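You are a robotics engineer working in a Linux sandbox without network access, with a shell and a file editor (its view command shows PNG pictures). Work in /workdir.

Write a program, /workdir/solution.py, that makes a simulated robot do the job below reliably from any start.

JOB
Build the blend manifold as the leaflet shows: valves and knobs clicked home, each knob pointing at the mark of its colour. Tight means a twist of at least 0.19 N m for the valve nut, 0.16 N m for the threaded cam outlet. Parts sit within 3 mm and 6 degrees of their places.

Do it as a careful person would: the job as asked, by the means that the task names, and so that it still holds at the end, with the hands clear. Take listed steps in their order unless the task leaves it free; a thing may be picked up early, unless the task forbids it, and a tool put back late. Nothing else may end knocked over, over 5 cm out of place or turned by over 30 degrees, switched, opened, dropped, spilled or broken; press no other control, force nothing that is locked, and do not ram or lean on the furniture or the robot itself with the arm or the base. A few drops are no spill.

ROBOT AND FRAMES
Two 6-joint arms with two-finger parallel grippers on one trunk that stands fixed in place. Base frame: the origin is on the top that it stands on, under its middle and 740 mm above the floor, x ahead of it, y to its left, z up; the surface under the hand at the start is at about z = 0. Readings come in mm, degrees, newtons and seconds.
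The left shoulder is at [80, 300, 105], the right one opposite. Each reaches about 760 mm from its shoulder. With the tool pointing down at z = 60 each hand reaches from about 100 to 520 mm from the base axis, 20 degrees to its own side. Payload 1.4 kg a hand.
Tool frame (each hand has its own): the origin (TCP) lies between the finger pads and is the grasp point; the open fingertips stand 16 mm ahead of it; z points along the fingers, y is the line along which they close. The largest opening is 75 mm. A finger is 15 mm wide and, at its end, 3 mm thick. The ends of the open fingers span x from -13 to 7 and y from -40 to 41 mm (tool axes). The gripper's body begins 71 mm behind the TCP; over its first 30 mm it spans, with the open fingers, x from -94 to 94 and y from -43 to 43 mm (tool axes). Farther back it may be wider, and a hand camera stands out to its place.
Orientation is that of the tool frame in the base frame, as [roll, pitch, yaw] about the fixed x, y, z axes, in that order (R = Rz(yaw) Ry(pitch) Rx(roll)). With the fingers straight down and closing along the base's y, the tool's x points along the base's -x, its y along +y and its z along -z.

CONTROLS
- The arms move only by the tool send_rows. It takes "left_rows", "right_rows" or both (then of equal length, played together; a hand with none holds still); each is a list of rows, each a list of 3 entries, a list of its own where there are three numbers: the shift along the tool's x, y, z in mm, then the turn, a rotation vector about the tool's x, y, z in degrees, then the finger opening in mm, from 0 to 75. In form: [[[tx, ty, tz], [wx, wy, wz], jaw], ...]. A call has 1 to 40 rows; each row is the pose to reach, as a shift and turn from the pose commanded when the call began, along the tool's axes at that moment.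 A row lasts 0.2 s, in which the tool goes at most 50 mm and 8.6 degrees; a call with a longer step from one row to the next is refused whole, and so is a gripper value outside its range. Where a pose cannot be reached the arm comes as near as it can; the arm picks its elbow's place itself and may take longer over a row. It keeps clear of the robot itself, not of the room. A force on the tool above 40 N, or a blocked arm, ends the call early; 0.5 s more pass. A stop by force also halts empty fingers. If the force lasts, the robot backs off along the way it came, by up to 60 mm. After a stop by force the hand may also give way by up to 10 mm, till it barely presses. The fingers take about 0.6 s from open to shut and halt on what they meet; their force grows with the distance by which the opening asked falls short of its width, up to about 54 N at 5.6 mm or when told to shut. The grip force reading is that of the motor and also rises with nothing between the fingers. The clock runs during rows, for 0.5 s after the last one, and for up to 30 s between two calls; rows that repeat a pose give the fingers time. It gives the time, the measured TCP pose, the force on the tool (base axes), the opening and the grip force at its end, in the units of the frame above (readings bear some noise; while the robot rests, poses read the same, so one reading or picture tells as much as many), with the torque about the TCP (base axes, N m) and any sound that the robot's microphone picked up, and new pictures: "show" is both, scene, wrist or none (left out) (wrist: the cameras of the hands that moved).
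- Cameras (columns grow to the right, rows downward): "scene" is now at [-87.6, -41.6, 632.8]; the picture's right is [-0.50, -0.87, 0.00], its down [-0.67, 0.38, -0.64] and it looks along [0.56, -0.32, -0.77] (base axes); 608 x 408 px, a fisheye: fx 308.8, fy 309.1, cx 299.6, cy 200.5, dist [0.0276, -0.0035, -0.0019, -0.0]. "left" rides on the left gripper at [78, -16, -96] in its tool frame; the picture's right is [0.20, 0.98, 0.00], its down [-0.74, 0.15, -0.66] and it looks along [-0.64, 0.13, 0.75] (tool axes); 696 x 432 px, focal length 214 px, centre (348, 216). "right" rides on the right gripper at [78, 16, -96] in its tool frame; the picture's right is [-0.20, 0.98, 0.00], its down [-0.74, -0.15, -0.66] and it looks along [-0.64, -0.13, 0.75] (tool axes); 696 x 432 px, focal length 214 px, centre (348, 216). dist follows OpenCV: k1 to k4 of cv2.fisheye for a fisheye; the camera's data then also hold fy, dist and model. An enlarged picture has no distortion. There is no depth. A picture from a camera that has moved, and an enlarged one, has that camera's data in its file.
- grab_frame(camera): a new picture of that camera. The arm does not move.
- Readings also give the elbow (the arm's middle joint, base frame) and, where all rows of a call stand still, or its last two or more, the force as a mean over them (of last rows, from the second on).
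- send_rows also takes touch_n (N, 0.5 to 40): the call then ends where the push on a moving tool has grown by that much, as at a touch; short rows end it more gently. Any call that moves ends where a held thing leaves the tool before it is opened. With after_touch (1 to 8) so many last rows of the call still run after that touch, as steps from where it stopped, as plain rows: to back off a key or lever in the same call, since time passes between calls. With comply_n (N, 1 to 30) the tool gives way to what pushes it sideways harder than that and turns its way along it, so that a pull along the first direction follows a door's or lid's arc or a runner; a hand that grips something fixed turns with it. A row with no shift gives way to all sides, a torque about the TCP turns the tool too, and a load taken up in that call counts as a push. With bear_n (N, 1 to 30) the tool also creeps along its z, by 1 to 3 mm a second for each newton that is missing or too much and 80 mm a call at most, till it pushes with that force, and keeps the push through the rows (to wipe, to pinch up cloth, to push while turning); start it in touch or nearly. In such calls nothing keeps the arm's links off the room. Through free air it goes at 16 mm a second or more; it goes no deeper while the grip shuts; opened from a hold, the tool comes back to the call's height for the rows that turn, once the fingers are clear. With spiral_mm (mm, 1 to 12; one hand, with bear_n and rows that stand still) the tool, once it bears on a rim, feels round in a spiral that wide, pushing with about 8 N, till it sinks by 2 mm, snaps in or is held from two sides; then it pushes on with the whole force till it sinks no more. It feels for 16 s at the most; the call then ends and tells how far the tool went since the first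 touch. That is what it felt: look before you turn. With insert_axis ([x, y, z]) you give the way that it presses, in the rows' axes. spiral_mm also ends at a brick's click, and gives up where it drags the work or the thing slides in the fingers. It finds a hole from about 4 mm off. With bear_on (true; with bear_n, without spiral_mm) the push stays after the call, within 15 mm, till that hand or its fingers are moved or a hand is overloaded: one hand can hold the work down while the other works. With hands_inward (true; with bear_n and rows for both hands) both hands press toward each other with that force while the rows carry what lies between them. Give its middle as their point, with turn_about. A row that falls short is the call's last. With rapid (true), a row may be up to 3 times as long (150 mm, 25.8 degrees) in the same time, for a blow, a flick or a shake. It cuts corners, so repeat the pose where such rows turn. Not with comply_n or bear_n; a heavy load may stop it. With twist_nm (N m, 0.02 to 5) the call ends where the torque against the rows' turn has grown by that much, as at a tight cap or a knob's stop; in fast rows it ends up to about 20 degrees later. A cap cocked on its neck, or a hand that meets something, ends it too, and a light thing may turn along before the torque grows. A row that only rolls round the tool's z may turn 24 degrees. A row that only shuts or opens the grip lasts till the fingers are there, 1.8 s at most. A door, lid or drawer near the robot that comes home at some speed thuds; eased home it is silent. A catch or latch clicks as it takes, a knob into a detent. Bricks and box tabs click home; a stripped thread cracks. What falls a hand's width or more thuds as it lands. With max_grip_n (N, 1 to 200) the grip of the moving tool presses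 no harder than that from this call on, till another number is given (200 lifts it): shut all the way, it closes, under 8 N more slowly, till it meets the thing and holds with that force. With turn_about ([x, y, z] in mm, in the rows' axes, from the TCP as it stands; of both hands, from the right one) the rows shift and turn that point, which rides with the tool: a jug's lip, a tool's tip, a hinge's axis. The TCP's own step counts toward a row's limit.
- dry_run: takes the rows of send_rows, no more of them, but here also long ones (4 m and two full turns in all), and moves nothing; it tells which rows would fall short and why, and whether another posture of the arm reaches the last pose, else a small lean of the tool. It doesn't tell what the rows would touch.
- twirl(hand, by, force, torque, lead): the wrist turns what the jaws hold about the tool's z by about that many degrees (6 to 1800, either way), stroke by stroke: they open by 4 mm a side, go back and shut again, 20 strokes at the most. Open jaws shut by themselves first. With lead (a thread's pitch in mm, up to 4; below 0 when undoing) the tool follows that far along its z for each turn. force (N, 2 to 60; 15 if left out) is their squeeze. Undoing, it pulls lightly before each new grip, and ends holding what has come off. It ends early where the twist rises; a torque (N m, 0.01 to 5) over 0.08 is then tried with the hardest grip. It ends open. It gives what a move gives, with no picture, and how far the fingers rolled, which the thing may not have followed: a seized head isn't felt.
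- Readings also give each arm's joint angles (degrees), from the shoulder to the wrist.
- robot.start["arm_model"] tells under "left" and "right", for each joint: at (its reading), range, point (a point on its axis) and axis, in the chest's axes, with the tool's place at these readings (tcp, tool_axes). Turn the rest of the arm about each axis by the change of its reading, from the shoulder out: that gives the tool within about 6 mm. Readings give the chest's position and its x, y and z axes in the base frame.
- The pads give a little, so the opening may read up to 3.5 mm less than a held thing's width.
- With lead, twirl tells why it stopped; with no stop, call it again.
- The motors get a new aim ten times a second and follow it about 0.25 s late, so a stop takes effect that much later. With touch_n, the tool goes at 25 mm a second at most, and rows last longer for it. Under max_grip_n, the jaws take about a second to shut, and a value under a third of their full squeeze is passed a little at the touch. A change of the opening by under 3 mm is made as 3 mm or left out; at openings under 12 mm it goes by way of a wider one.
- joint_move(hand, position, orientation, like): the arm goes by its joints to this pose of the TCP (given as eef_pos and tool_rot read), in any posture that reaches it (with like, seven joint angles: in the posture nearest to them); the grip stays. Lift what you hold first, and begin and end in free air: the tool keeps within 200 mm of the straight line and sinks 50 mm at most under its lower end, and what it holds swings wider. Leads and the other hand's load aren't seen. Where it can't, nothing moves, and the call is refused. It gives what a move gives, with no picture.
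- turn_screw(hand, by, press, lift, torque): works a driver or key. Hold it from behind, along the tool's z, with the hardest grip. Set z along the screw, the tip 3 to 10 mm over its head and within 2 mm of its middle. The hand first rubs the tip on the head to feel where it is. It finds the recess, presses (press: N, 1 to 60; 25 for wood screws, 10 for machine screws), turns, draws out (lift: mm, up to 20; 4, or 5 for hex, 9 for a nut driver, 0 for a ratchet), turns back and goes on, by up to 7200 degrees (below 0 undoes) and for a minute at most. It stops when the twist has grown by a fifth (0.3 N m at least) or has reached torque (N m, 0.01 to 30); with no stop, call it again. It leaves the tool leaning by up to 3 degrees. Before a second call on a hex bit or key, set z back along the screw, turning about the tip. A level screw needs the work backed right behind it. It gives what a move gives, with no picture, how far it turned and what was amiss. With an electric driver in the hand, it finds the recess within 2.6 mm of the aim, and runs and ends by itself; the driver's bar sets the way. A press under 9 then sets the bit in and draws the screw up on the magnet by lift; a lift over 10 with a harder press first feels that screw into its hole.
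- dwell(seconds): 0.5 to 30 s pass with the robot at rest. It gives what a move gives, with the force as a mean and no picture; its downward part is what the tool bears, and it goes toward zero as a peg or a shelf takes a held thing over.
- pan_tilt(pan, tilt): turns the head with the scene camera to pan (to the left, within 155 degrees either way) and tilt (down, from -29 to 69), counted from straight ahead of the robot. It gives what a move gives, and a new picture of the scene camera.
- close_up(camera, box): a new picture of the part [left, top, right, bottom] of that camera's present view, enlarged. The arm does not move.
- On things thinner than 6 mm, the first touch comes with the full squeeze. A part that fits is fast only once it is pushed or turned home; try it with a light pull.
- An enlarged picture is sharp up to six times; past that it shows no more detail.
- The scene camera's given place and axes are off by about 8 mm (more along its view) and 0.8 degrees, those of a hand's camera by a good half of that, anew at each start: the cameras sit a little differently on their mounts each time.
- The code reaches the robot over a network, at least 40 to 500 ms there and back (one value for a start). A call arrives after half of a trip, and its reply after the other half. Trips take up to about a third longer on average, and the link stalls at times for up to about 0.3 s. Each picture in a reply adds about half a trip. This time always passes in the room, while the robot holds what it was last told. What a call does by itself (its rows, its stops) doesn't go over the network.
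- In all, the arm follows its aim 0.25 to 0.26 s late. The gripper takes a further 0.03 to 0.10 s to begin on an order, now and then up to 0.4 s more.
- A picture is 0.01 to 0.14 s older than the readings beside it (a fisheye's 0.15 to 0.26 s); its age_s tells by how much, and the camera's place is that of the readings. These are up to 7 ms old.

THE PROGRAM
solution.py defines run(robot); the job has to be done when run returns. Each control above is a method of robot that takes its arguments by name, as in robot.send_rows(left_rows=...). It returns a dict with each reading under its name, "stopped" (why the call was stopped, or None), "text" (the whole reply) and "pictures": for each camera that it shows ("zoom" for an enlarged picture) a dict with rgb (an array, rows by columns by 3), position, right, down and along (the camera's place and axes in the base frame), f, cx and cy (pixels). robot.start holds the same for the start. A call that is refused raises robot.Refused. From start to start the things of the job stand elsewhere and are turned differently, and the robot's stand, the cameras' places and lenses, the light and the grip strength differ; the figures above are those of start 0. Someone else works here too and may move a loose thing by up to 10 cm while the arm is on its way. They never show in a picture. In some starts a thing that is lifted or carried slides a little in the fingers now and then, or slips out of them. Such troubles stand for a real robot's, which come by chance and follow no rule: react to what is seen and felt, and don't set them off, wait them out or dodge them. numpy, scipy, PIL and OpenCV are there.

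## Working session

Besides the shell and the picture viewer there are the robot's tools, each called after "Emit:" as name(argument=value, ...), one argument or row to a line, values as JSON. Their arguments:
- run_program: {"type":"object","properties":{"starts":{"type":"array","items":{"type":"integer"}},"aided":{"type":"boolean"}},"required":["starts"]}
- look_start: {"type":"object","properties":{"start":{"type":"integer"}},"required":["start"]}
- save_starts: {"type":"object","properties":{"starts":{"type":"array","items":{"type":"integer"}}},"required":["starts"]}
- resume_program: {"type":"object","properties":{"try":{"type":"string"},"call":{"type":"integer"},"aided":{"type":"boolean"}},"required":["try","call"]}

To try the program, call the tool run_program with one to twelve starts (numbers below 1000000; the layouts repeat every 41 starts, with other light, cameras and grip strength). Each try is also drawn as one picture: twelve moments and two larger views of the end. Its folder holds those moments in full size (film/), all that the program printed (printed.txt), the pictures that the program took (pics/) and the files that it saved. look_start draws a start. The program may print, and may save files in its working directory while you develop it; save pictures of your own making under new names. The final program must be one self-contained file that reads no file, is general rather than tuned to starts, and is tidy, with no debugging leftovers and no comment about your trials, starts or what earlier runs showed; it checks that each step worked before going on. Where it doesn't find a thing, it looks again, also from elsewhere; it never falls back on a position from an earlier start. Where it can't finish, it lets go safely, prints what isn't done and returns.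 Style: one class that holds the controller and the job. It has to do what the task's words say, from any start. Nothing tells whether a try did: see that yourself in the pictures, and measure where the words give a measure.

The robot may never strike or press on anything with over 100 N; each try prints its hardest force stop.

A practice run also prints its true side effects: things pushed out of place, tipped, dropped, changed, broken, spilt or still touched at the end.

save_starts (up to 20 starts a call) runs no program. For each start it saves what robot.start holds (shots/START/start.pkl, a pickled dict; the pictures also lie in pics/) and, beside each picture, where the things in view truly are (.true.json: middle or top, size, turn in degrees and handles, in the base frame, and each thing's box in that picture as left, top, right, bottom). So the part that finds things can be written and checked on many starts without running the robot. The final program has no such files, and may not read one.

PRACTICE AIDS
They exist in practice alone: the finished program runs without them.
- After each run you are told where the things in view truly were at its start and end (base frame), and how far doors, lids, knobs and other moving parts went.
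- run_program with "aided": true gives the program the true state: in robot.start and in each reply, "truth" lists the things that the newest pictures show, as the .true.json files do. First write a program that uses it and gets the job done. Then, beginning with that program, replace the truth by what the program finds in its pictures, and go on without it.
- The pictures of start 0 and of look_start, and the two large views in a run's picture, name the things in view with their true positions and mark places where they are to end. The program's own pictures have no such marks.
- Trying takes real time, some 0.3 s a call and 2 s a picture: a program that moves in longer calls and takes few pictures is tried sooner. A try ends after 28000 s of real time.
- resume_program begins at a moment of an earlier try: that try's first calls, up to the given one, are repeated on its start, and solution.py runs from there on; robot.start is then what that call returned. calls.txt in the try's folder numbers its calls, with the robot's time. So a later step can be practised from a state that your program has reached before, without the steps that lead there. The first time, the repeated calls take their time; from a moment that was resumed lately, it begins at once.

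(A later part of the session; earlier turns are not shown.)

```bash
cd /workdir && cat p6.py && sed -n '/def travel/,/def park/p' p5.py
```

```text
    # ------------------------------------------------------------ planning

    def seat(self, y, height):
        return self.manifold @ posed((0, y, height), 180)

    def stages(self, obstacles, kind, on_edge):
        """Some poses in which a part could be set down on a free spot of the table."""
        points, room = plan_points()[::5, ::5].reshape(-1, 3), obstacles[0][1][::5, ::5].ravel()
        edges = ConvexHull(self.table.points[:, :2]).equations
        room = np.minimum(room, -(points[:, :2] @ edges[:, :2].T + edges[:, 2]).max(1) - 50)
        reaches = np.array([np.linalg.norm((points - SHOULDER[hand])[:, :2], axis=1) for hand in HANDS])
        spots = []
        for reach in (reaches.max(0), *reaches, reaches.max(0), *reaches, reaches.max(0)):
            merits = room.clip(0, 100) - (abs(reach - 330) - 80).clip(0) + self.random.uniform(0, 15, len(room))
            merits[(room < 40) | (points[:, 0] < 110)] -= 1000
            spots.append(points[np.argmax(merits)])
            room = np.minimum(room, np.linalg.norm(points - spots[-1], axis=1) / 2 + 25)
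        rests = STAGING_RESTS.get(kind, RESTS[kind]) + (TUMBLED[kind][:1] if on_edge else ())
        return [pose for spot in spots for tilt, height in rests
                for pose in resting_poses(kind, spot + height * UP, tilt)[::3]]

    def plan(self, part, y):
        """The first move of the best way to a seat: hand, hold and goal. It may stop twice for a new hold."""
        def costs_at(pose, lift=LIFT):
            return np.concatenate([grips_at(obstacles, hand, kind, pose, holds, lift).costs for hand in HANDS])

        kind, obstacles = part.kind, self.obstacles(without=part)
        holds, drawbacks = holds_of(kind, is_tumbled(part))
        drawbacks = np.tile(drawbacks, 2) + self.doubt(2 * len(holds))
        heights, switching = HEIGHTS[kind], np.repeat([hand != self.hand for hand in HANDS], len(holds))
        first, last = costs_at(part.pose) + drawbacks + switching, 2 * costs_at(self.seat(y, heights.low), heights.look - heights.low)
        routes = [(first + last, None)]
        if first.min() + last.min() + STOP_COST < routes[0][0].min():
            stages = self.stages(obstacles, kind, is_tumbled(part))
            middle = np.array([costs_at(stage) for stage in stages])
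            onward = (middle + drawbacks + last).min(1) + STOP_COST
            onward = np.minimum(onward, ((middle[:, None] + middle + drawbacks).min(2) + onward).min(1) + STOP_COST)
            routes += [(first + costs + rest + distance(stage[:3, 3], part.pose[:3, 3]) / 400, stage)
                       for stage, costs, rest in zip(stages, middle, onward)]
        costs, stage = min(routes, key=lambda route: route[0].min())
        best = np.argmin(costs if np.isfinite(costs.min()) else first)
        return Record(part=part, hand=HANDS[best // len(holds)], hold=holds[best % len(holds)], stage=stage, cost=costs[best])

    def best_grip(self, hand, kind, pose, hold, lift=LIFT, without=None):
        grips = grips_at(self.obstacles(without), hand, kind, pose, hold[None], lift)
        if not np.isfinite(grips.costs[0]):
            raise Setback(f"there is no room to hold the {kind} that way")
        return grips.tools[0], grips.jaws[0]

    def nearest_hand(self, place):
        return min(HANDS, key=lambda hand: max(distance(place, SHOULDER[hand]), 480) + (hand != self.hand))

    # ------------------------------------------------------------ finding parts

    def lookouts(self):
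        """Places for the hands' cameras to search: first those that the scene camera cannot see."""
        places = [carried(self.manifold, (100, y, 0)) for y in (100, -100)]
        places += [(x, y * side, 0) for side in (-1, 1) for x, y in ((120, 430), (190, 330))]
        places += [(x, y * side, 0) for side in (-1, 1) for x, y in ((200, 120), (420, 150), (450, 450), (250, 650))]
        return np.array(places + [carried(self.manifold, (-110, 0, 0))], float)

    def candidates(self, kind):
        """The loose parts of a kind; if none is known, it looks again from the head and then with the hands."""
        def known():
            return [part for part in self.loose if part.kind == kind]

        if not known() or self.setbacks % 2:
            self.park(self.hand)
            for place in SURVEY:
                self.observe(self.look_from_head(place))
        for place in self.lookouts():
            if known():
                break
            hand = self.nearest_hand(place)
            with suppress(Setback):
                self.go_and_look(hand, place, 15, 250)
                self.observe(self.look(hand))
        if not known():
            raise Setback(f"no {kind} is to be seen")
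        return known()

    def inspect(self, part):
        """Measures a part from close by, and takes note of what lies round it; None if it is gone."""
        place = part.pose[:3, 3]
        hand = self.nearest_hand(place)
        self.go_and_look(hand, place)
        self.observe(self.look(hand))
        nearest = min(self.loose, key=lambda other: distance(other.pose[:3, 3], place), default=None)
        if nearest is not None and distance(nearest.pose[:3, 3], place) < 18:
            place = nearest.pose[:3, 3]
            self.loose = [other for other in self.loose if other is not nearest]
        view = self.zoom(hand, place[None], 48)
        kinds, pixel = KINDS_OF_COLOUR[PARTS[part.kind].solids[0].colour], project(view, place)
        hidden = self.clutter(view) | self.covered(view, self.loose)
        found = match_part(view, hidden, kinds, pixel, self.level_at(view, pixel), True)
        if found is not None:
            self.loose.append(found)
        return found if found is not None and found.kind == part.kind else None

    def find_seat(self, hand, y):
        """A view of a seat, and the manifold's pose as the hand now reckons it."""
        view = self.zoom(hand, carried(self.seat(y, BLOCK_TOP), circle(80, 0)), 0)
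        parts = self.seated + [part for part in self.loose if part.pose[2, 3] > BLOCK_TOP]
        hidden = self.covered(view, parts) | silhouette(view, MANIFOLD.solids[2:5], self.manifold, 1) & ~silhouette(
            view, MANIFOLD.prints[4:7], self.manifold, 3)
        fit = fit_edges(view, hidden, MANIFOLD, self.manifold, (3, 3, 2, 0.4, 0.4, 0.6), 6, False, self.seat(y, BLOCK_TOP)[:3, 3])
        return view, fit.pose if fit.support > 0.45 else self.manifold

    def examine(self, kind, y):
        """The part of this kind that is seen on a seat; None if there is none."""
        heights = HEIGHTS[kind]
        place = self.seat(y, max(heights.home, BOSS_TOP))[:3, 3]
        hand = self.nearest_hand(place)
        self.go_and_look(hand, place, 0 if kind == "ball" else 38)
        view, manifold = self.find_seat(hand, y)
        view = seen_from(self.zoom(hand, place[None], 40), manifold)
        if kind == "ball":
            top = np.all([silhouette(view, [lathe("any", disc)], frame((0, y, 0)), 0)
                          for disc in ((4.5, heights.home + 6), (8.5, BOSS_TOP))], axis=0) & ~view.hidden
            if top.sum() < 30:
                raise Setback("the camera does not see into the bore")
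            rim = silhouette(view, MANIFOLD.prints[:1], np.eye(4), 0) & (view.maps["grey"] > 0.6)
            ratio = np.median(view.rgb[top]) / np.median(view.rgb[rim])
            self.note = ratio
            return Record(kind=kind, pose=self.seat(y, heights.home)) if ratio > 0.2 else None
        model = PARTS[kind]
        model = shape(model.solids[1:]) if kind in ("valve", "outlet") else model
        turns = np.arange(0, 360, 10) if kind in COLOURS else [180]
        fits = []
        for height in (heights.home, heights.set_on, heights.set_on + 6):
            match = slide_match(view, view.hidden, model, posed((0, y, height), turns), 1.25, 2)
            if match.likeness > 0.55:
                fits.append(fit_edges(view, view.hidden, model, match.pose, (0.6, 0.6, 4, 1, 1, 8)))
        best = max(fits, key=lambda fit: fit.support, default=None)
        return Record(kind=kind, pose=self.manifold @ best.pose, seen=1) if best is not None and best.support > 0.4 else None

    # ------------------------------------------------------------ picking and placing

    def shut_on(self, hand, kind):
        self.set_jaw(hand, 0, max_grip_n=20 if kind == "ball" else 200)
        if not self.is_holding(hand, kind):
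            raise Setback(f"the fingers did not shut on the {kind}")

    def pick(self, part, hand, hold):
        kind = part.kind
        tool, jaw = self.best_grip(hand, kind, part.pose, hold, without=part)
        self.take_turn(hand)
        self.jaw[hand] = jaw
        self.travel(hand, joints_for(hand, backed_off(tool, LIFT)))
        view = self.zoom(hand, carried(part.pose, PART_POINTS[kind]), 15)
        others = [other for other in self.loose if other is not part]
        hidden = self.covered(view, others) | self.manifold_sides(view) & (part.pose[2, 3] < BLOCK_TOP)
        match = slide_match(view, hidden, PARTS[kind], part.pose[None], 1.25, 14)
        fit = fit_edges(view, hidden, PARTS[kind], match.pose, (3, 3, 2, 0.5, 0.5, 2))
        if fit.support < 0.3:
            raise Setback(f"the {kind} is no longer where it was")
        tool = shifted(tool, (fit.pose - part.pose)[:3, 3])
        self.settle(hand, backed_off(tool, 16))
        self.approach(hand, tool)
        if distance(tool[:3, 3], self.tool(hand)[:3, 3]) > 5:
            raise Setback(f"the fingers met something on the way to the {kind}")
        hold = shifted(hold, (0, 0, (tool - self.tool(hand))[:3, 3] @ tool[:3, 2]))
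        self.shut_on(hand, kind)
        self.loose, self.held = others, Record(kind=kind, hand=hand, hold=hold, is_tumbled=is_tumbled(part))
        self.glide(hand, backed_off(tool, LIFT), 8)
        self.check_hold()

    def check_hold(self):
        """Measures how the part lies in the fingers."""
        kind, hand, hold = self.held.kind, self.held.hand, self.held.hold
        view = self.zoom(hand, carried(self.tool(hand) @ hold, PART_POINTS[kind]), 12)
        axes = turned("y", np.degrees(np.arctan2(hold[0, 2], hold[2, 2])))
        turns = (0.01, 0.01, 0.01) if kind == "ball" else (0.7, 6, 6 if kind in COLOURS else 0.01)
        fit = fit_edges(seen_from(view, self.tool(hand) @ axes), view.hidden, PARTS[kind], inverse(axes) @ hold,
                        (1.5, 0.5, 1.5, *turns), 4)
        if fit.support > 0.4:
            self.held.hold = axes @ fit.pose

    def held_pose(self):
        return self.tool(self.held.hand) @ self.held.hold

    def tool_for(self, goal):
        """The nearest tool pose that has the held part at the goal."""
        return lined_up(self.held.kind, self.held_pose(), goal) @ inverse(self.held.hold)

    def let_go(self, hand, jaw):
        self.ease(hand)
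        self.held = None
        self.set_jaw(hand, jaw)
        self.rise(hand)

    def set_down(self, stage):
        kind, hand = self.held.kind, self.held.hand
        tool, jaw = self.best_grip(hand, kind, stage, self.held.hold)
        self.travel(hand, joints_for(hand, backed_off(tool, LIFT)))
        self.check_hold()
        self.glide(hand, self.tool_for(shifted(stage, 12 * UP)))
        self.approach(hand, self.tool_for(shifted(stage, -5 * UP)))
        if self.held_pose()[2, 3] > stage[2, 3] + 7:
            raise Setback(f"something is in the way of the {kind}")
        self.loose.append(Record(kind=kind, pose=stage, seen=1))
        self.let_go(hand, jaw)

    def insert(self, y):
        """Puts the held part on its seat; a valve or a knob is pressed till it clicks."""
        def goal(height):
            return self.tool_for(manifold @ posed((0, y, height), 180))

        def height_left():
            return (inverse(manifold) @ self.held_pose())[2, 3] - heights.set_on

        kind, hand, heights = self.held.kind, self.held.hand, HEIGHTS[self.held.kind]
        tool, jaw = self.best_grip(hand, kind, self.seat(y, heights.low), self.held.hold, heights.look - heights.low)
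        self.travel(hand, joints_for(hand, shifted(tool, (heights.look - heights.low) * UP)))
        self.check_hold()
        manifold = self.find_seat(hand, y)[1]
        self.settle(hand, goal(heights.clear), 0.7)
        self.clicked, self.turned = False, 0
        self.approach(hand, goal(heights.set_on - 3 * (kind != "ball")))
        if kind != "ball" and height_left() > 2.5:
            down = -UP @ self.tool(hand)[:3, :3]
            self.send(hand, [self.aim[hand]] * 2, bear_n=8, spiral_mm=4, insert_axis=down.tolist())
            self.approach(hand, shifted(self.tool(hand), -UP * (height_left() + 3).clip(1)))
        if height_left() > 4:
            raise Setback(f"the {kind} does not go onto its seat")
        for force in (18, 30):
            if kind in CLICKING and not self.clicked:
                self.ease(hand)
                self.shift(hand, -UP * (heights.set_on - heights.home + force), 1.5, touch_n=force)
        self.seated.append(Record(kind=kind, pose=self.seat(y, heights.home if kind == "ball" else heights.set_on)))
        self.let_go(hand, jaw)

    def bring(self, kind, y, part):
        """Brings this part, or else one of its kind, to a seat; it is set down on the way where it needs a new hold."""
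        staged = None
        for _ in range(8):
            if part is None:
                part = staged or min(self.candidates(kind), key=self.awkwardness)
                part, staged = self.inspect(part), None
            if part is not None:
                move = self.plan(part, y)
                if not np.isfinite(move.cost):
                    raise Setback(f"there is no way to take the {kind} to its seat")
                self.pick(part, move.hand, move.hold)
                if move.stage is None:
                    return self.insert(y)
                self.set_down(move.stage)
                part, staged = None, self.loose[-1]
        raise Setback(f"the {kind} does not get to its seat")

    def awkwardness(self, part):
        obstacles, (holds, drawbacks) = self.obstacles(without=part), holds_of(part.kind, False)
        costs = [grips_at(obstacles, hand, part.kind, part.pose, holds).costs + drawbacks for hand in HANDS]
        return min(np.min(costs), 20) + float(self.doubt(()))

    # ------------------------------------------------------------ screwing

    def plan_stroke(self, part, y):
        """Hand, hold and headings of the longest stroke that turns a part on its seat."""
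        obstacles, headings, best = self.obstacles(without=part), np.arange(540, -180, -3), Record(merit=-np.inf)
        for hand in HANDS:
            for lean in (0, -10, 10, -20, 20, -30, 30, -40, 40):
                hold = hold_of(part.kind, lean)
                tools = self.seat(y, HEIGHTS[part.kind].home) @ turned("z", headings) @ inverse(hold)
                joints = joints_for(hand, tools)
                free = np.minimum(joint_room(joints), joint_room(joints_for(hand, backed_off(tools, LIFT)))) > 5
                free[free] = room_for(obstacles, hand, joints[free], WIDTHS[part.kind] + 16) > 1
                stroke = max(np.split(headings, np.flatnonzero(~free)), key=len)[1:]
                merit = min(len(stroke), 51) - 1.5 * abs(lean) - 3 * (hand != self.hand)
                if len(stroke) > 10 and merit > best.merit:
                    best = Record(merit=merit, hand=hand, hold=hold, headings=stroke[max(len(stroke) - 51, 0) // 2:][:51])
        if not np.isfinite(best.merit):
            raise Setback(f"there is no room to turn the {part.kind}")
        return best.hand, best.hold, best.headings

    def twist(self, hand):
        return self.reading[hand + "_torque"][2]

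    def screw(self, part, y):
        """Screws a part down stroke by stroke, until the twist shows that it is tight."""
        def tools(headings):
            sunk = np.minimum(PITCH * (self.turned + stroke[0] - headings) / 360, heights.set_on - heights.home)
            seats = shifted(posed((0, y, heights.set_on), 180 + headings), -np.multiply.outer(sunk, UP))
            return manifold @ seats @ inverse(hold)

        def heading():
            angle = heading_of((inverse(manifold) @ self.tool(hand) @ hold)[:3, 0]) - 180
            return stroke.mean() + wrapped(angle - stroke.mean())

        kind, heights, manifold = part.kind, HEIGHTS[part.kind], self.manifold
        hand, hold, stroke = self.plan_stroke(part, y)
        self.take_turn(hand)
        self.jaw[hand] = jaw = WIDTHS[kind] + 16
        self.travel(hand, joints_for(hand, backed_off(tools(stroke[0]), LIFT)))
        manifold = self.find_seat(hand, y)[1]
        self.settle(hand, backed_off(tools(stroke[0]), 16))
        self.approach(hand, tools(stroke[0]))
        running, is_tight = 0.1, False
        while not is_tight:
            if self.turned > THREAD + OVERRUN:
                raise Setback(f"the {kind} turns without getting tight")
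            self.settle(hand, tools(stroke[0]))
            self.shut_on(hand, kind)
            start = heading()
            is_fast = (np.arange(len(stroke)) > 3) & (self.turned + stroke[0] - stroke < THREAD - 130)
            rows = shifted(tools(stroke[~is_fast | (np.arange(len(stroke)) % 2 == 0)]), -UP * (self.turned < 100))
            if self.send(hand, self.asked(hand, rows), twist_nm=0.15):
                strained = 0
                for angle in np.arange(heading() - 2, stroke[-1] - 4, -2.0)[:25]:
                    self.send(hand, self.asked(hand, tools(np.array([angle] * 2))))
                    strained += self.twist(hand) > running + 0.18
                    is_tight = self.twist(hand) > running + 0.3 or strained > 8
                    if is_tight:
                        break
            else:
                running = min(self.twist(hand), running + 0.05)
            self.turned += start - heading()
            self.set_jaw(hand, jaw)
            if not is_tight:
                self.send(hand, self.asked(hand, tools(np.r_[np.arange(heading(), stroke[0], 7.5), stroke[0]])))
        self.rise(hand)

    # ------------------------------------------------------------ the job

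    def sits_right(self, part):
        """Whether a part on its seat is home, or ready to be screwed down."""
        heights, pose = HEIGHTS[part.kind], inverse(self.manifold) @ part.pose
        if part.kind in THREADED:
            return pose[2, 3] < heights.set_on + 3.5 and self.turned < THREAD + OVERRUN
        if part.kind in COLOURS:
            return self.clicked and pose[2, 3] < heights.home + 4 and abs(heading_of(-pose[:3, 0])) < 12
        return pose[2, 3] < heights.home + 3.5

    def attempt(self, number):
        """Does a step of the leaflet, from wherever an earlier attempt has left it, and checks it."""
        kind, y = STEPS[number]
        part = self.examine(kind, y) if self.setbacks else None
        if part is None or not self.sits_right(part):
            del self.seated[number:]
            self.bring(kind, y, part)
            part = self.examine(kind, y)
            if part is None or not self.sits_right(part):
                raise Setback(f"the {kind} does not sit right")
        self.seated[number:] = [part]
        if kind in THREADED:
            self.screw(part, y)
            part = self.examine(kind, y)
            if part is None or part.pose[2, 3] > HEIGHTS[kind].home + 3:
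                raise Setback(f"the {kind} is not screwed home")
        self.seated[number:] = [Record(kind=kind, pose=self.seat(y, HEIGHTS[kind].home))]

    def put_away(self):
        """Sets the held part down wherever that is easiest."""
        kind, hand, obstacles = self.held.kind, self.held.hand, self.obstacles()
        stages = self.stages(obstacles, kind, self.held.is_tumbled)
        costs = [grips_at(obstacles, hand, kind, stage, self.held.hold[None]).costs[0] for stage in stages]
        self.set_down(stages[np.argmin(costs + self.doubt(len(costs)))])

    def recover(self):
        """Empties the hand safely and draws it back."""
        hand = self.hand
        for _ in range(3):
            if self.held and self.is_holding(hand, self.held.kind):
                with suppress(Setback):
                    self.rise(hand)
                    self.put_away()
        self.held = None
        with suppress(Setback):
            self.set_jaw(hand, max(self.jaw[hand], self.reading[hand + "_width"] + 12))
            self.rise(hand)

    def insist(self, step, *arguments):
        """Runs a step, and runs it again after each setback; the last setback is passed on."""
        self.clicked = False
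        for self.setbacks in range(ATTEMPTS):
            try:
                return step(*arguments)
            except Setback as setback:
                print(f"Setback: {setback}.")
                self.recover()
        raise Setback("a step has failed again and again")

    def build(self):
        done = 0
        try:
            self.insist(self.prepare)
            while done < len(STEPS):
                self.insist(self.attempt, done)
                done += 1
            print("The manifold is built.")
        except Setback as setback:
            print(f"Stopped, as {setback}. Not fitted:", ", ".join(kind for kind, _ in STEPS[done:]))
        with suppress(Setback):
            self.park(self.hand)


def run(robot):
    ManifoldBuilder(robot).build()
    def travel(self, hand, goal, margin=14):
        """Goes to these joint angles by the shortest of some ways that keeps clear of everything."""
        def detours(joints):
            tucked = np.r_[joints[0], TUCKED[1:5], joints[5]]
            raised = joints_for(hand, shifted(tool_pose(hand, joints), 55 * UP))
            return [[], [joints + 0.35 * (tucked - joints)], [tucked]] + (
                [[raised], [raised, tucked]] if joint_room(raised) > 3 else [])

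        obstacles, start, best = self.obstacles(), self.joints(hand), (np.inf, None)
        for leaving in detours(start):
            for arriving in detours(goal):
                stations = [start, *leaving, *arriving[::-1], goal]
                path = np.vstack([start, joint_path(hand, stations, (9, 4))])
                room = room_for(obstacles, hand, path, self.jaw[hand], self.held)
                if room.min() > min(room[0], room[-1], 3) - 1.5 and len(path) + (margin - room).clip(0).sum() < best[0]:
                    best = (len(path) + (margin - room).clip(0).sum(), stations[1:])
        if best[1] is None:
            raise Setback("there is no clear way")
        self.run_joints(hand, best[1])

    def tuck(self, hand):
        """Draws the hand up and in, and swings the arm out of the scene camera's way."""
        swing = self.joints(hand)[0]
        if abs(swing - PARKED[0]) > 10:
            self.run_joints(hand, [np.r_[swing, TUCKED[1:]], np.r_[PARKED[0], TUCKED[1:]], PARKED])

    def park(self, hand):
```

```bash
cd /workdir && cat devrun.py L.sh show.py && cat p2.py p3.py
```

```text
"""dev-only tracing wrapper round blend.py"""
import blend, numpy as np, cv2, time, pickle, traceback, os, functools, glob
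from blend import *
np.set_printoptions(precision=1,suppress=True,linewidth=200)
class G: f=None; b=None; n=0; calls=0; depth=0; truth={}; t0=time.time(); fits=[]
def log(*a): print(f'{G.calls:4d}','  '*G.depth,*a,file=G.f,flush=True)
def P(T): return f'{T[:3,3].round(1)} t{tilt_of(T):.0f} h{heading_of(T[:3,2]) if 8<tilt_of(T)<172 else heading_of(T[:3,0]):.0f}'
def brief(x):
    if isinstance(x,np.ndarray): return P(x) if x.shape==(4,4) else str(x.round(1)) if x.size<8 else f'<{x.shape}>'
    if isinstance(x,Record): return '{'+' '.join(f'{k}={brief(v)}' for k,v in vars(x).items() if k in('kind','pose','hand','cost','stage','name','hold'))+'}'
    if isinstance(x,float): return f'{x:.2f}'
    if isinstance(x,(list,tuple)): return '['+' '.join(map(brief,x[:4]))+']'
    return str(x)[:160]
def overlay(view,hidden,model,poses,solids,name):
    im=(np.clip((view.rgb/255.)**.7,0,1)*255).astype(np.uint8)[:,:,::-1].copy(); im[hidden]=(im[hidden]*.7+np.array([50,0,50])).astype(np.uint8)
    for pose,col in zip(poses,((255,200,0),(0,0,255))):
        for u in project(view,carried(pose,outline(view,model,pose,solids)[0])): cv2.circle(im,tuple(int(np.clip(v+.5,-9999,9999)) for v in u),1,col,-1)
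    cv2.putText(im,name,(4,16),0,.55,(0,255,255),1); cv2.imwrite(f'fits/{name.split()[0]}.jpg',im)
QUIET={'call','read_joints','true_joints','joints_to_ask','joints','tool','push','is_holding','send','run_joints','run_line','asked','obstacles','camera_pose','look','zoom','look_from_head','covered','clutter','level_at','viewpoints','doubt','sight','calibrate','take_turn','tool_costs','grip_costs','seat_pose','glide','shift','stages','__init__','held_pose','travel','manifold_sides','lookouts','ease','rise','tool_for','nearest_hand','twist','seat','best_grip','awkwardness','insist','sits_right','shut_on','approach','park','tuck','set_jaw'}
def trace(name,fn):
    @functools.wraps(fn)
    def w(s,*a,**k):
        log(name,*map(brief,a)); G.depth+=1
        try: r=fn(s,*a,**k)
        except Setback as e:
            if not getattr(e,'told',0): log('SETBACK',e); e.told=1
            raise
        finally: G.depth-=1
        if r is not None: log(' ->',brief(r))
        if name=='examine': log('   ratio',getattr(s,'note',None))
        if name in('observe',): log('   loose',' '.join(f'{p.kind}{p.pose[:3,3].round().astype(int)}' for p in s.loose).replace('  ',' '))
        if name in('calibrate_arm',): log('   man',P(s.manifold),*[f'\n        {c} {np.array2string(s.errors[c],precision=2)}' for c in CAMERAS])
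        return r
    return w
def install():
    if getattr(blend,'_traced',0): return
    blend._traced=1; B=ManifoldBuilder
    for n,fn in list(vars(B).items()):
        if callable(fn) and n not in QUIET: setattr(B,n,trace(n,fn))
    call=B.call
    def c(s,control,**k):
        G.calls+=1; r=call(s,control,**k)
        for t in r.get('truth') or []: G.truth[t['name'],tuple(t['centre'])]=t
        if control=='send_rows':
            h='left' if 'left_rows' in k else 'right'; T=s.tool(h); known=('time_s','left_','right_','chest','head pan','left joints','right joints','truth','stopped')
            ex=[l[:90] for l in r['text'].split('\n') if l and not l.startswith(known)]
            log('.',h[0],len(k[h+'_rows']),{a:b for a,b in k.items() if 'rows' not in a} or '',T[:3,3].round(1),f't{180-tilt_of(T):.0f} r{s.read_joints(h)[5]:.0f}','F',r[h+'_contact_force'],'Tz',r[h+'_torque'][2],'w',r[h+'_width'],(r['stopped'] or '')[:70],ex or '')
        return r
    B.call=c
    fe=blend.fit_edges
    def f(view,hidden,model,pose,spread,reach=3,with_solids=True,pivot=None):
        r=fe(view,hidden,model,pose,spread,reach,with_solids,pivot)
        import sys; who=sys._getframe(1); fr=who.f_code.co_name
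        if fr=='match_part' and not who.f_locals['closely']: return r
        G.n+=1; kind=[k for k,m in PARTS.items() if m is model] or ['man' if model is MANIFOLD else 'other']
        name=f'{G.calls:04d}_{G.n}_{kind[0]} {fr} s{r.support:.2f}'; overlay(view,hidden,model,(pose,r.pose),with_solids,name)
        log('fit',name,'n',r.hits,P(r.pose),'d',(r.pose[:3,3]-pose[:3,3]).round(1),offset(inverse(pose)@r.pose)[3:].round(1)); return r
    blend.fit_edges=f
def start(robot):
    G.f=open('log.txt','w'); G.calls=G.n=G.depth=0; G.truth={}; G.t0=time.time(); os.makedirs('fits',exist_ok=True); install()
    if robot.start['time_s']>0:
        d,G.calls=open('/workdir/resume.txt').read().split(); G.calls=int(G.calls)
        b=ManifoldBuilder.__new__(ManifoldBuilder); load(b,glob.glob(f'/workdir/runs/{d}/state_*_{G.calls}.pkl')[0]); b.robot=robot; return b
    return ManifoldBuilder(robot)
def save(b,name): pickle.dump({k:v for k,v in vars(b).items() if k!='robot'},open(name,'wb'))
def load(b,name): vars(b).update(pickle.load(open(name,'rb')))
def job(robot,last=13):
    b=start(robot); blend.print=log
    try:
        if robot.start['time_s']==0: b.insist(b.prepare)
        for n in range(len(b.seated),last):
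            save(b,f'state_{n}_{G.calls}.pkl'); log('=== STEP',n,STEPS[n],'t',b.reading['time_s'],'real',round(time.time()-G.t0)); b.insist(b.attempt,n)
        save(b,f'state_{last}_{G.calls}.pkl'); b.park(b.hand); log('=== DONE real',round(time.time()-G.t0))
        if last==13: b.look_from_head(b.manifold[:3,3],190)
    except Exception: log('=== FAILED',traceback.format_exc())
# usage: L.sh RUN FROM TO  -> log lines by call number, without noise
awk -v a=$2 -v b=$3 '$1+0>=a && $1+0<=b || $1!~/^[0-9]+$/' /workdir/runs/$1*/log.txt | grep -v -e loose -e 'observe' -e 'go_and_look' -e 'candidates' -e '-> \[{' -e 'find_seat [lr]' -e 'check_hold$' -e '^ *\(left\|right\|scene\) \[' | sed 's/stopped in row \([0-9]*\) ([a-z]* hand)/STOP\1/; s/the force on the tool changed.*/touch/; s/  */ /g' | cut -c1-${4:-150}
import sys,glob,cv2
from vt import tile
d=glob.glob(f'runs/{sys.argv[1]}*')[0]; cols=int(sys.argv[2]); F=[]
for p in sys.argv[3:]: F+=sorted(glob.glob(f'{d}/fits/{p}*'),key=lambda f:[int(x) for x in f.split('/')[-1].split('_')[:2]]) or sorted(glob.glob(f'{d}/pics/{p}*.png'))
print([f.split('/')[-1] for f in F])
tile([(lambda i:cv2.resize(i,(int(i.shape[1]*432/i.shape[0]),432)))(cv2.imread(f)) for f in F],cols=cols,width=min(2000,cols*600))


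# ---------------------------------------------------------------- pictures

def log_colours(rgb):
    """Brightness, warmth and greenness of each pixel, on a log scale."""
    red, green, blue = cv2.split(np.log(rgb + 4))
    return np.dstack([(red + green + blue) / 3, red - blue, green - (red + blue) / 2])


def wood_colour(rgb):
    """The table's colour in a picture; all other colours are judged against it."""
    pixels = log_colours(cv2.blur(rgb.astype(np.float32), (3, 3)))[::3, ::3].reshape(-1, 3)
    light, warm, green = pixels.T
    pixels = pixels[(warm > 0.28) & (warm < 0.9) & (green > 0) & (green < 0.16) & (light > 3.8)]
    if len(pixels) < 800:
        return None
    return np.median(pixels[pixels[:, 1] > np.percentile(pixels[:, 1], 85) - 0.12], 0)


def above(value, level, width):
    return np.clip(0.5 + (value - level) / width, 0, 1)


def colour_maps(rgb, wood):
    """How much each pixel looks like each material, from 0 to 1."""
    light, warm, green = cv2.split(log_colours(rgb) - wood.astype(np.float32))
    is_wood = ((abs(warm) < 0.1) & (abs(green) < 0.06)).astype(np.float32)
    height, width = light.shape
    total, weight = (cv2.resize(cv2.GaussianBlur(cv2.resize(m, (width // 8, height // 8), interpolation=cv2.INTER_AREA),
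                                                 (0, 0), 6), (width, height)) for m in (light * is_wood, is_wood))
    light = light - total / (weight + 0.08)
    lit = above(light, -1.5, 0.4)
    plain = above(-abs(green + 0.04), -0.14, 0.1)
    black = above(-light - 1.5 * warm, 0.85, 0.4) * above(-light, 0.2, 0.2)
    return {
        "wood": above(-abs(warm), -0.17, 0.12) * plain * above(light, -0.9, 0.3),
        "white": above(-abs(warm + 0.36), -0.17, 0.12) * plain * above(light - 1.5 * np.maximum(-0.4 - warm, 0), -0.15, 0.3),
        "black": np.maximum(black * above(warm, -0.5, 0.12) * plain, above(-light, 1.15, 0.3)),
        "hole": above(-light, 1.0, 0.8),
        "grey": above(-warm, 0.3, 0.4) * above(light, -0.95, 0.4) * above(-light, -0.15, 0.4) * above(warm, -0.9, 0.2),
        "brass": above(warm + 2 * green, 0.35, 0.4) * above(warm, 0.1, 0.2) * lit,
        "blue": above(-warm, 0.9, 0.4) * above(-green, -0.15, 0.1) * lit,
        "yellow": above(warm + 2 * green, 0.9, 0.8) * above(green, 0.12, 0.1) * lit,
        "green": above(green, 0.17, 0.25) * above(-warm, 0.1, 0.2) * lit,
    }


def make_view(picture, camera, wood):
    """A picture with its camera's pose and its colour maps."""
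    rgb = cv2.GaussianBlur(picture["rgb"].astype(np.float32), (0, 0), 0.8)
    return Record(rgb=rgb, maps=colour_maps(rgb, wood), camera=camera, f=picture["f"],
                  middle=np.array([picture["cx"], picture["cy"]]) - 0.5)


def seen_from(view, pose):
    """The same view with all places counted in the frame of this pose."""
    return Record(**{**vars(view), "camera": inverse(pose) @ view.camera})


def given_camera(picture):
    pose = frame(picture["position"])
    pose[:3, :3] = Rotation.from_matrix(np.c_[picture["right"], picture["down"], picture["along"]]).as_matrix()
    return pose


def pixels_of(view, points):
    """Where points given in the camera's frame show in the picture."""
    return view.middle + view.f * points[..., :2] / np.maximum(points[..., 2:], 4)


def project(view, points):
    return pixels_of(view, carried(inverse(view.camera), points))


def on_plane(view, pixels, height):
    """The points at this height that show at these pixels."""
    flat = (np.asarray(pixels, float) - view.middle) / view.f
    rays = np.concatenate([flat, np.ones(flat.shape[:-1] + (1,))], -1) @ view.camera[:3, :3].T
    eye = view.camera[:3, 3]
    return eye + rays * ((height - eye[2]) / np.minimum(rays[..., 2:], -1e-3))


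def visible(pixels, hidden):
    height, width = hidden.shape
    inside = (pixels > 2).all(-1) & (pixels < (width - 3, height - 3)).all(-1)
    index = np.clip(pixels, 0, (width - 1, height - 1)).astype(int)
    return inside & ~hidden[index[..., 1], index[..., 0]]


def fill_hull(image, pixels, value):
    corners = cv2.convexHull((np.clip(pixels, -2e4, 2e4) * 16).astype(np.int32))
    cv2.fillConvexPoly(image, corners, value, cv2.LINE_8, 4)


def silhouette(view, solids, pose, margin):
    """The pixels of these solids, grown by a margin in mm."""
    mask, into_camera = np.zeros(view.rgb.shape[:2], np.uint8), inverse(view.camera) @ pose
    for solid in solids:
        points = carried(into_camera, solid.points)
        if points[:, 2].min() < 5:
            ahead, behind = points[points[:, 2] >= 5], points[points[:, 2] < 5]
            share = (ahead[:, None, 2:] - 5) / (ahead[:, None, 2:] - behind[None, :, 2:])
            points = np.vstack([ahead, (ahead[:, None] + share * (behind[None] - ahead[:, None])).reshape(-1, 3)])
        if len(points):
            fill_hull(mask, pixels_of(view, (points[:, None] + circle(margin, 0, count=6)).reshape(-1, 3)), 1)
    return mask > 0


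def facing_prints(view, model, pose):
    """The prints that the camera sees; a hole only counts where it is seen from well above."""
    eye, prints = carried(inverse(pose), view.camera[:3, 3]), []
    for patch in model.prints:
        middle = patch.points.mean(0)
        steepness = (eye - middle)[2] / distance(eye, middle) * (-1 if middle[2] < 0 else 1)
        if steepness > (0.7 if patch.colour == "hole" else 0.2):
            prints.append(patch)
    return prints


def outline(view, model, pose, with_solids=True):
    """Points on the model's visible edges: place, outward direction in the picture, and colour."""
    into_camera = inverse(view.camera) @ pose
    solids, prints = model.solids if with_solids else [], facing_prints(view, model, pose)
    found, hulls = [], []
    for item in solids + prints:
        pixels = pixels_of(view, carried(into_camera, item.points))
        order = cv2.convexHull(pixels.astype(np.float32), returnPoints=False)[:, 0]
        order = np.r_[order, order[0]]
        steps = np.diff(pixels[order], axis=0)
        normals = np.c_[steps[:, 1], -steps[:, 0]] / (np.linalg.norm(steps, axis=1, keepdims=True) + 1e-9)
        run = np.r_[0, np.cumsum(np.linalg.norm(np.diff(item.points[order], axis=0), axis=1))]
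        stations = (np.arange(count := int(np.clip(run[-1] / 1.5, 30, 120))) + 0.5) * run[-1] / count
        points = np.stack([np.interp(stations, run, item.points[order, axis]) for axis in range(3)], 1)
        found.append((points, normals[np.searchsorted(run, stations) - 1], item.colour))
        hulls.append((normals, (normals * pixels[order[:-1]]).sum(1)))
    edges = []
    for number, (points, normals, colour) in enumerate(found):
        keep = np.ones(len(points), bool)
        if number < len(solids):
            beyond = pixels_of(view, carried(into_camera, points)) + 1.5 * normals
            for other, (sides, levels) in enumerate(hulls[:len(solids)]):
                if other != number:
                    keep &= (beyond @ sides.T - levels).max(1) > 0
        edges.append((points[keep], normals[keep], np.full(keep.sum(), colour, "U8")))
    if not edges:
        return np.zeros((0, 3)), np.zeros((0, 2)), np.zeros(0, "U8")
    return tuple(np.concatenate(column) for column in zip(*edges))


def find_edges(view, hidden, pixels, normals, colours, reach, sharp):
    """How far along each normal the picture's edge lies, and whether there is one."""
    steps = np.arange(-reach - 2, reach + 2.01, 0.5)
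    grid = (pixels[:, None] + steps[:, None] * normals[:, None]).astype(np.float32)
    match = np.zeros(grid.shape[:2], np.float32)
    for colour in set(colours) - {"any"}:
        rows = colours == colour
        match[rows] = cv2.remap(view.maps[colour], grid[rows], None, cv2.INTER_LINEAR)
    strength = match[:, :-6] - match[:, 6:]
    if sharp:
        rgb = cv2.remap(view.rgb, grid, None, cv2.INTER_CUBIC)
        contrast = np.linalg.norm(rgb[:, :-6] - rgb[:, 6:], axis=2) / (0.45 * np.linalg.norm(rgb, axis=2).mean(1, keepdims=True) + 10)
        plausible = (colours == "any") | (match[:, :len(steps) // 2].max(1) > 0.35)
        strength = contrast * plausible[:, None]
    steps = steps[3:-3]
    best = np.clip(np.argmax(strength * np.exp(-0.4 * (steps / reach) ** 2), 1), 1, len(steps) - 2)
    before, peak, after = (strength[np.arange(len(best)), best + k] for k in (-1, 0, 1))
    shift = steps[best] + 0.25 * np.clip((before - after) / np.minimum(before - 2 * peak + after, -1e-6), -2, 2)
    return shift, (peak > 0.22) & visible(pixels + shift[:, None] * normals, hidden)


def fit_edges(view, hidden, model, pose, spread, reach=3, with_solids=True, pivot=None):
    """Fits a model's pose to the edges that lie within reach of its outline.

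    The spread is the doubt about the first pose, as shifts and turns about the pivot along the base axes.
    The result's support is the share of the visible outline that lies on edges.
    """
    pivot = pose[:3, 3] if pivot is None else pivot
    prior, total = np.diag(1 / np.array(spread, float) ** 2), np.zeros(6)
    for width in [w for w in (8, 6, 4, 3, 1.5, 0.8, 0.5, 0.5) if w <= reach]:
        points, normals, colours = outline(view, model, pose, with_solids)
        world = carried(pose, points)
        local = carried(inverse(view.camera), world)
        shown = (local[:, 2] > 15) & visible(pixels_of(view, local), hidden)
        if shown.sum() < 12:
            return Record(pose=pose, support=0.0, hits=0, information=np.zeros((6, 6)))
        world, local, normals, colours = world[shown], local[shown], normals[shown], colours[shown]
        scale = view.f / local[:, 2]
        window = max(2.0, round(width * np.median(scale)))
        shifts, good = find_edges(view, hidden, pixels_of(view, local), normals, colours, window, width < 1)
        across = np.c_[normals, -(normals * local[:, :2]).sum(1) / local[:, 2]] @ view.camera[:3, :3].T
        rows = np.c_[across, np.radians(np.cross(world - pivot - total[:3], across))][good]
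        gaps, widths = (shifts / scale)[good], np.maximum(width / 3, 0.45 / scale)[good]
        step = np.zeros(6)
        for _ in range(5):
            weights = 0.25 / widths ** 2 / (1 + ((gaps - rows @ step) / widths) ** 2) ** 1.5
            information = rows.T @ (rows * weights[:, None])
            step = np.linalg.solve(information + prior, rows.T @ (gaps * weights) - prior @ total)
        about = frame(pivot + total[:3])
        pose = nudged(about, step) @ inverse(about) @ pose
        total += step
    hits = int((abs(gaps - rows @ step) < np.maximum(2 * widths, 0.55)).sum())
    return Record(pose=pose, support=hits / shown.sum(), hits=hits, information=information)


def slide_match(view, hidden, model, poses, grain, reach):
    """Slides the model, in each of these poses, over the picture and gives the best place.

    All poses share one place; grain is the step and reach the range, in mm. The gain is the area that
    looks as it should, less the area that does not.
    """
    place = poses[0][:3, 3]
    sight = carried(inverse(view.camera), place)
    axis = np.cross(UP, sight) + 1e-9
    turn = frame(turn=axis / np.linalg.norm(axis) * np.degrees(np.arctan2(np.linalg.norm(axis), sight[2])))
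    local = Record(camera=view.camera @ turn, f=np.linalg.norm(sight) / grain, middle=np.zeros(2))
    half = int(min(abs(project(local, carried(np.array(poses), model.points))).max() + 3, 150))
    slack = int(reach / grain)
    local.middle += half
    columns, rows = np.meshgrid(*[np.arange(-half - slack, half + slack + 1)] * 2)
    grid = pixels_of(view, carried(turn, np.dstack([columns, rows, np.full(rows.shape, local.f)]))).astype(np.float32)
    shown = cv2.remap((~hidden).astype(np.float32), grid, None, cv2.INTER_NEAREST)
    colours = sorted({item.colour for item in model.solids + model.prints} - {"any"})
    gains = [(cv2.remap(view.maps[colour], grid, None, cv2.INTER_LINEAR) - 0.45) * shown for colour in colours]
    best = Record(gain=-np.inf)
    for pose in poses:
        labels = np.zeros((2 * half + 1,) * 2, np.uint8)
        solids = sorted(model.solids, key=lambda solid: -distance(carried(pose, solid.points.mean(0)), view.camera[:3, 3]))
        for item in solids + facing_prints(view, model, pose):
            label = colours.index(item.colour) + 1 if item.colour in colours else 0
            fill_hull(labels, project(local, carried(pose, item.points)), label)
        scores = sum(cv2.matchTemplate(gain, (labels == number + 1).astype(np.float32), cv2.TM_CCORR)
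                     for number, gain in enumerate(gains))
        row, column = np.unravel_index(np.argmax(scores), scores.shape)
        if scores[row, column] * grain ** 2 > best.gain:
            moved = on_plane(local, local.middle + (column - slack, row - slack), place[2])
            seen = shown[row:row + len(labels), column:column + len(labels)][labels > 0].sum()
            best = Record(gain=scores[row, column] * grain ** 2, pose=shifted(pose, moved - place),
                          likeness=0.45 + scores[row, column] / (seen + 1), seen=seen / (labels > 0).sum())
    return best


def largest_blob(view, mask, height):
    """The largest patch of a mask: its pixels, where it lies at this height, and its area in square mm."""
    mask = cv2.morphologyEx(np.uint8(mask), cv2.MORPH_OPEN, np.ones((3, 3)))
    count, labels, stats, centres = cv2.connectedComponentsWithStats(mask)
    if count < 2:
        return None, None, 0
    places = on_plane(view, centres[1:], height)
    local = carried(inverse(view.camera), places)
    areas = stats[1:, 4] * (local[:, 2] / view.f) ** 2 * local[:, 2] / np.linalg.norm(local, axis=1)
    largest = np.argmax(areas)
    return labels == largest + 1, places[largest], areas[largest]


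def find_grey(view, hidden, model, height):
    """Pose of the manifold or the board: the best match around the large grey patches."""
    grey = (view.maps["grey"] > 0.6) & (view.maps["white"] < 0.5) & ~hidden
    best = Record(gain=0, pose=None)
    for _ in range(3):
        blob, place, area = largest_blob(view, grey, height)
        if area < 2500:
            break
        grey &= ~blob
        match = slide_match(view, hidden, model, posed((*place[:2], 0), np.arange(0, 360, 5)), 3, 75)
        if match.likeness > 0.65 and match.gain > best.gain:
            best = match
    return best.pose


def resting_poses(kind, place, tilt):
    return posed(place, np.arange(0, 360, 15) if tilt % 180 or kind in COLOURS else [0], tilt)


def at_rest(kind, pose):
    """The same pose without a round part's spin, and exactly level if it stands on an end."""
    tilt = 0 if kind == "ball" else tilt_of(pose)
    if 20 < tilt < 160:
        return pose if kind in COLOURS else posed(pose[:3, 3], heading_of(pose[:3, 2]), tilt)
    tilt = 0 if tilt < 90 else 180
    return posed(pose[:3, 3], heading_of(pose[:3, 0]) + tilt if kind in COLOURS else 0, tilt)


def match_part(view, hidden, kinds, pixel, level, closely):
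    """The part, of one of these kinds, that best explains the picture near a pixel; None if none does.

    The level is the height of what it rests on. A close look also tries poses that only a fall leads to.
    """
    matches = []
    for kind in kinds:
        for rest in RESTS[kind] + (TUMBLED.get(kind, ()) if closely else ()):
            poses = resting_poses(kind, on_plane(view, pixel, level + rest[1]), rest[0])
            matches.append(slide_match(view, hidden, PARTS[kind], poses, 1.25, 16 if closely else 24))
            matches[-1].kind, matches[-1].is_usual = kind, rest in RESTS[kind]
    most, parts = max(match.gain for match in matches), []
    for match in matches:
        rival = max(other.gain for other in matches if other.kind == match.kind)
        if match.gain >= max(0.75 * rival, 25) and match.likeness > 0.62 and match.seen > 0.4:
            model, free = PARTS[match.kind], level > 0 or 20 < tilt_of(match.pose) < 160
            spread = (4, 4, 5 if level > 0 else 1.2, *(2 * [8 if free else 0.5]), 12)
            fit = fit_edges(view, hidden, model, match.pose, spread)
            halo = silhouette(view, model.solids, fit.pose, 7) & ~silhouette(view, model.solids, fit.pose, 2) & ~hidden
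            if fit.support > 0.45 and view.maps[model.solids[0].colour][halo].sum() <= 0.35 * halo.sum():
                parts.append(Record(kind=match.kind, pose=at_rest(match.kind, fit.pose), seen=match.seen,
                                    merit=fit.support + 0.5 * match.gain / most + 0.12 * match.is_usual))
    return max(parts, key=lambda part: part.merit, default=None)


def find_parts(view, hidden, level_at):
    """The loose parts in a picture; level_at gives the height of the top that shows at a pixel."""
    parts = []
    for colour, kinds in KINDS_OF_COLOUR.items():
        mask = view.maps[colour] > 0.55
        for _ in range(14):
            blob, place, area = largest_blob(view, mask & ~hidden, 12)
            if area < (70 if colour == "white" else 200):
                break
            pixel = project(view, place)
            part = match_part(view, hidden, kinds, pixel, level_at(view, pixel), False) if area < 5000 else None
            if part is None:
                mask = mask & ~blob
            else:
                parts.append(part)
                hidden = hidden | silhouette(view, PARTS[part.kind].solids, part.pose, 1.5)
    return parts
```

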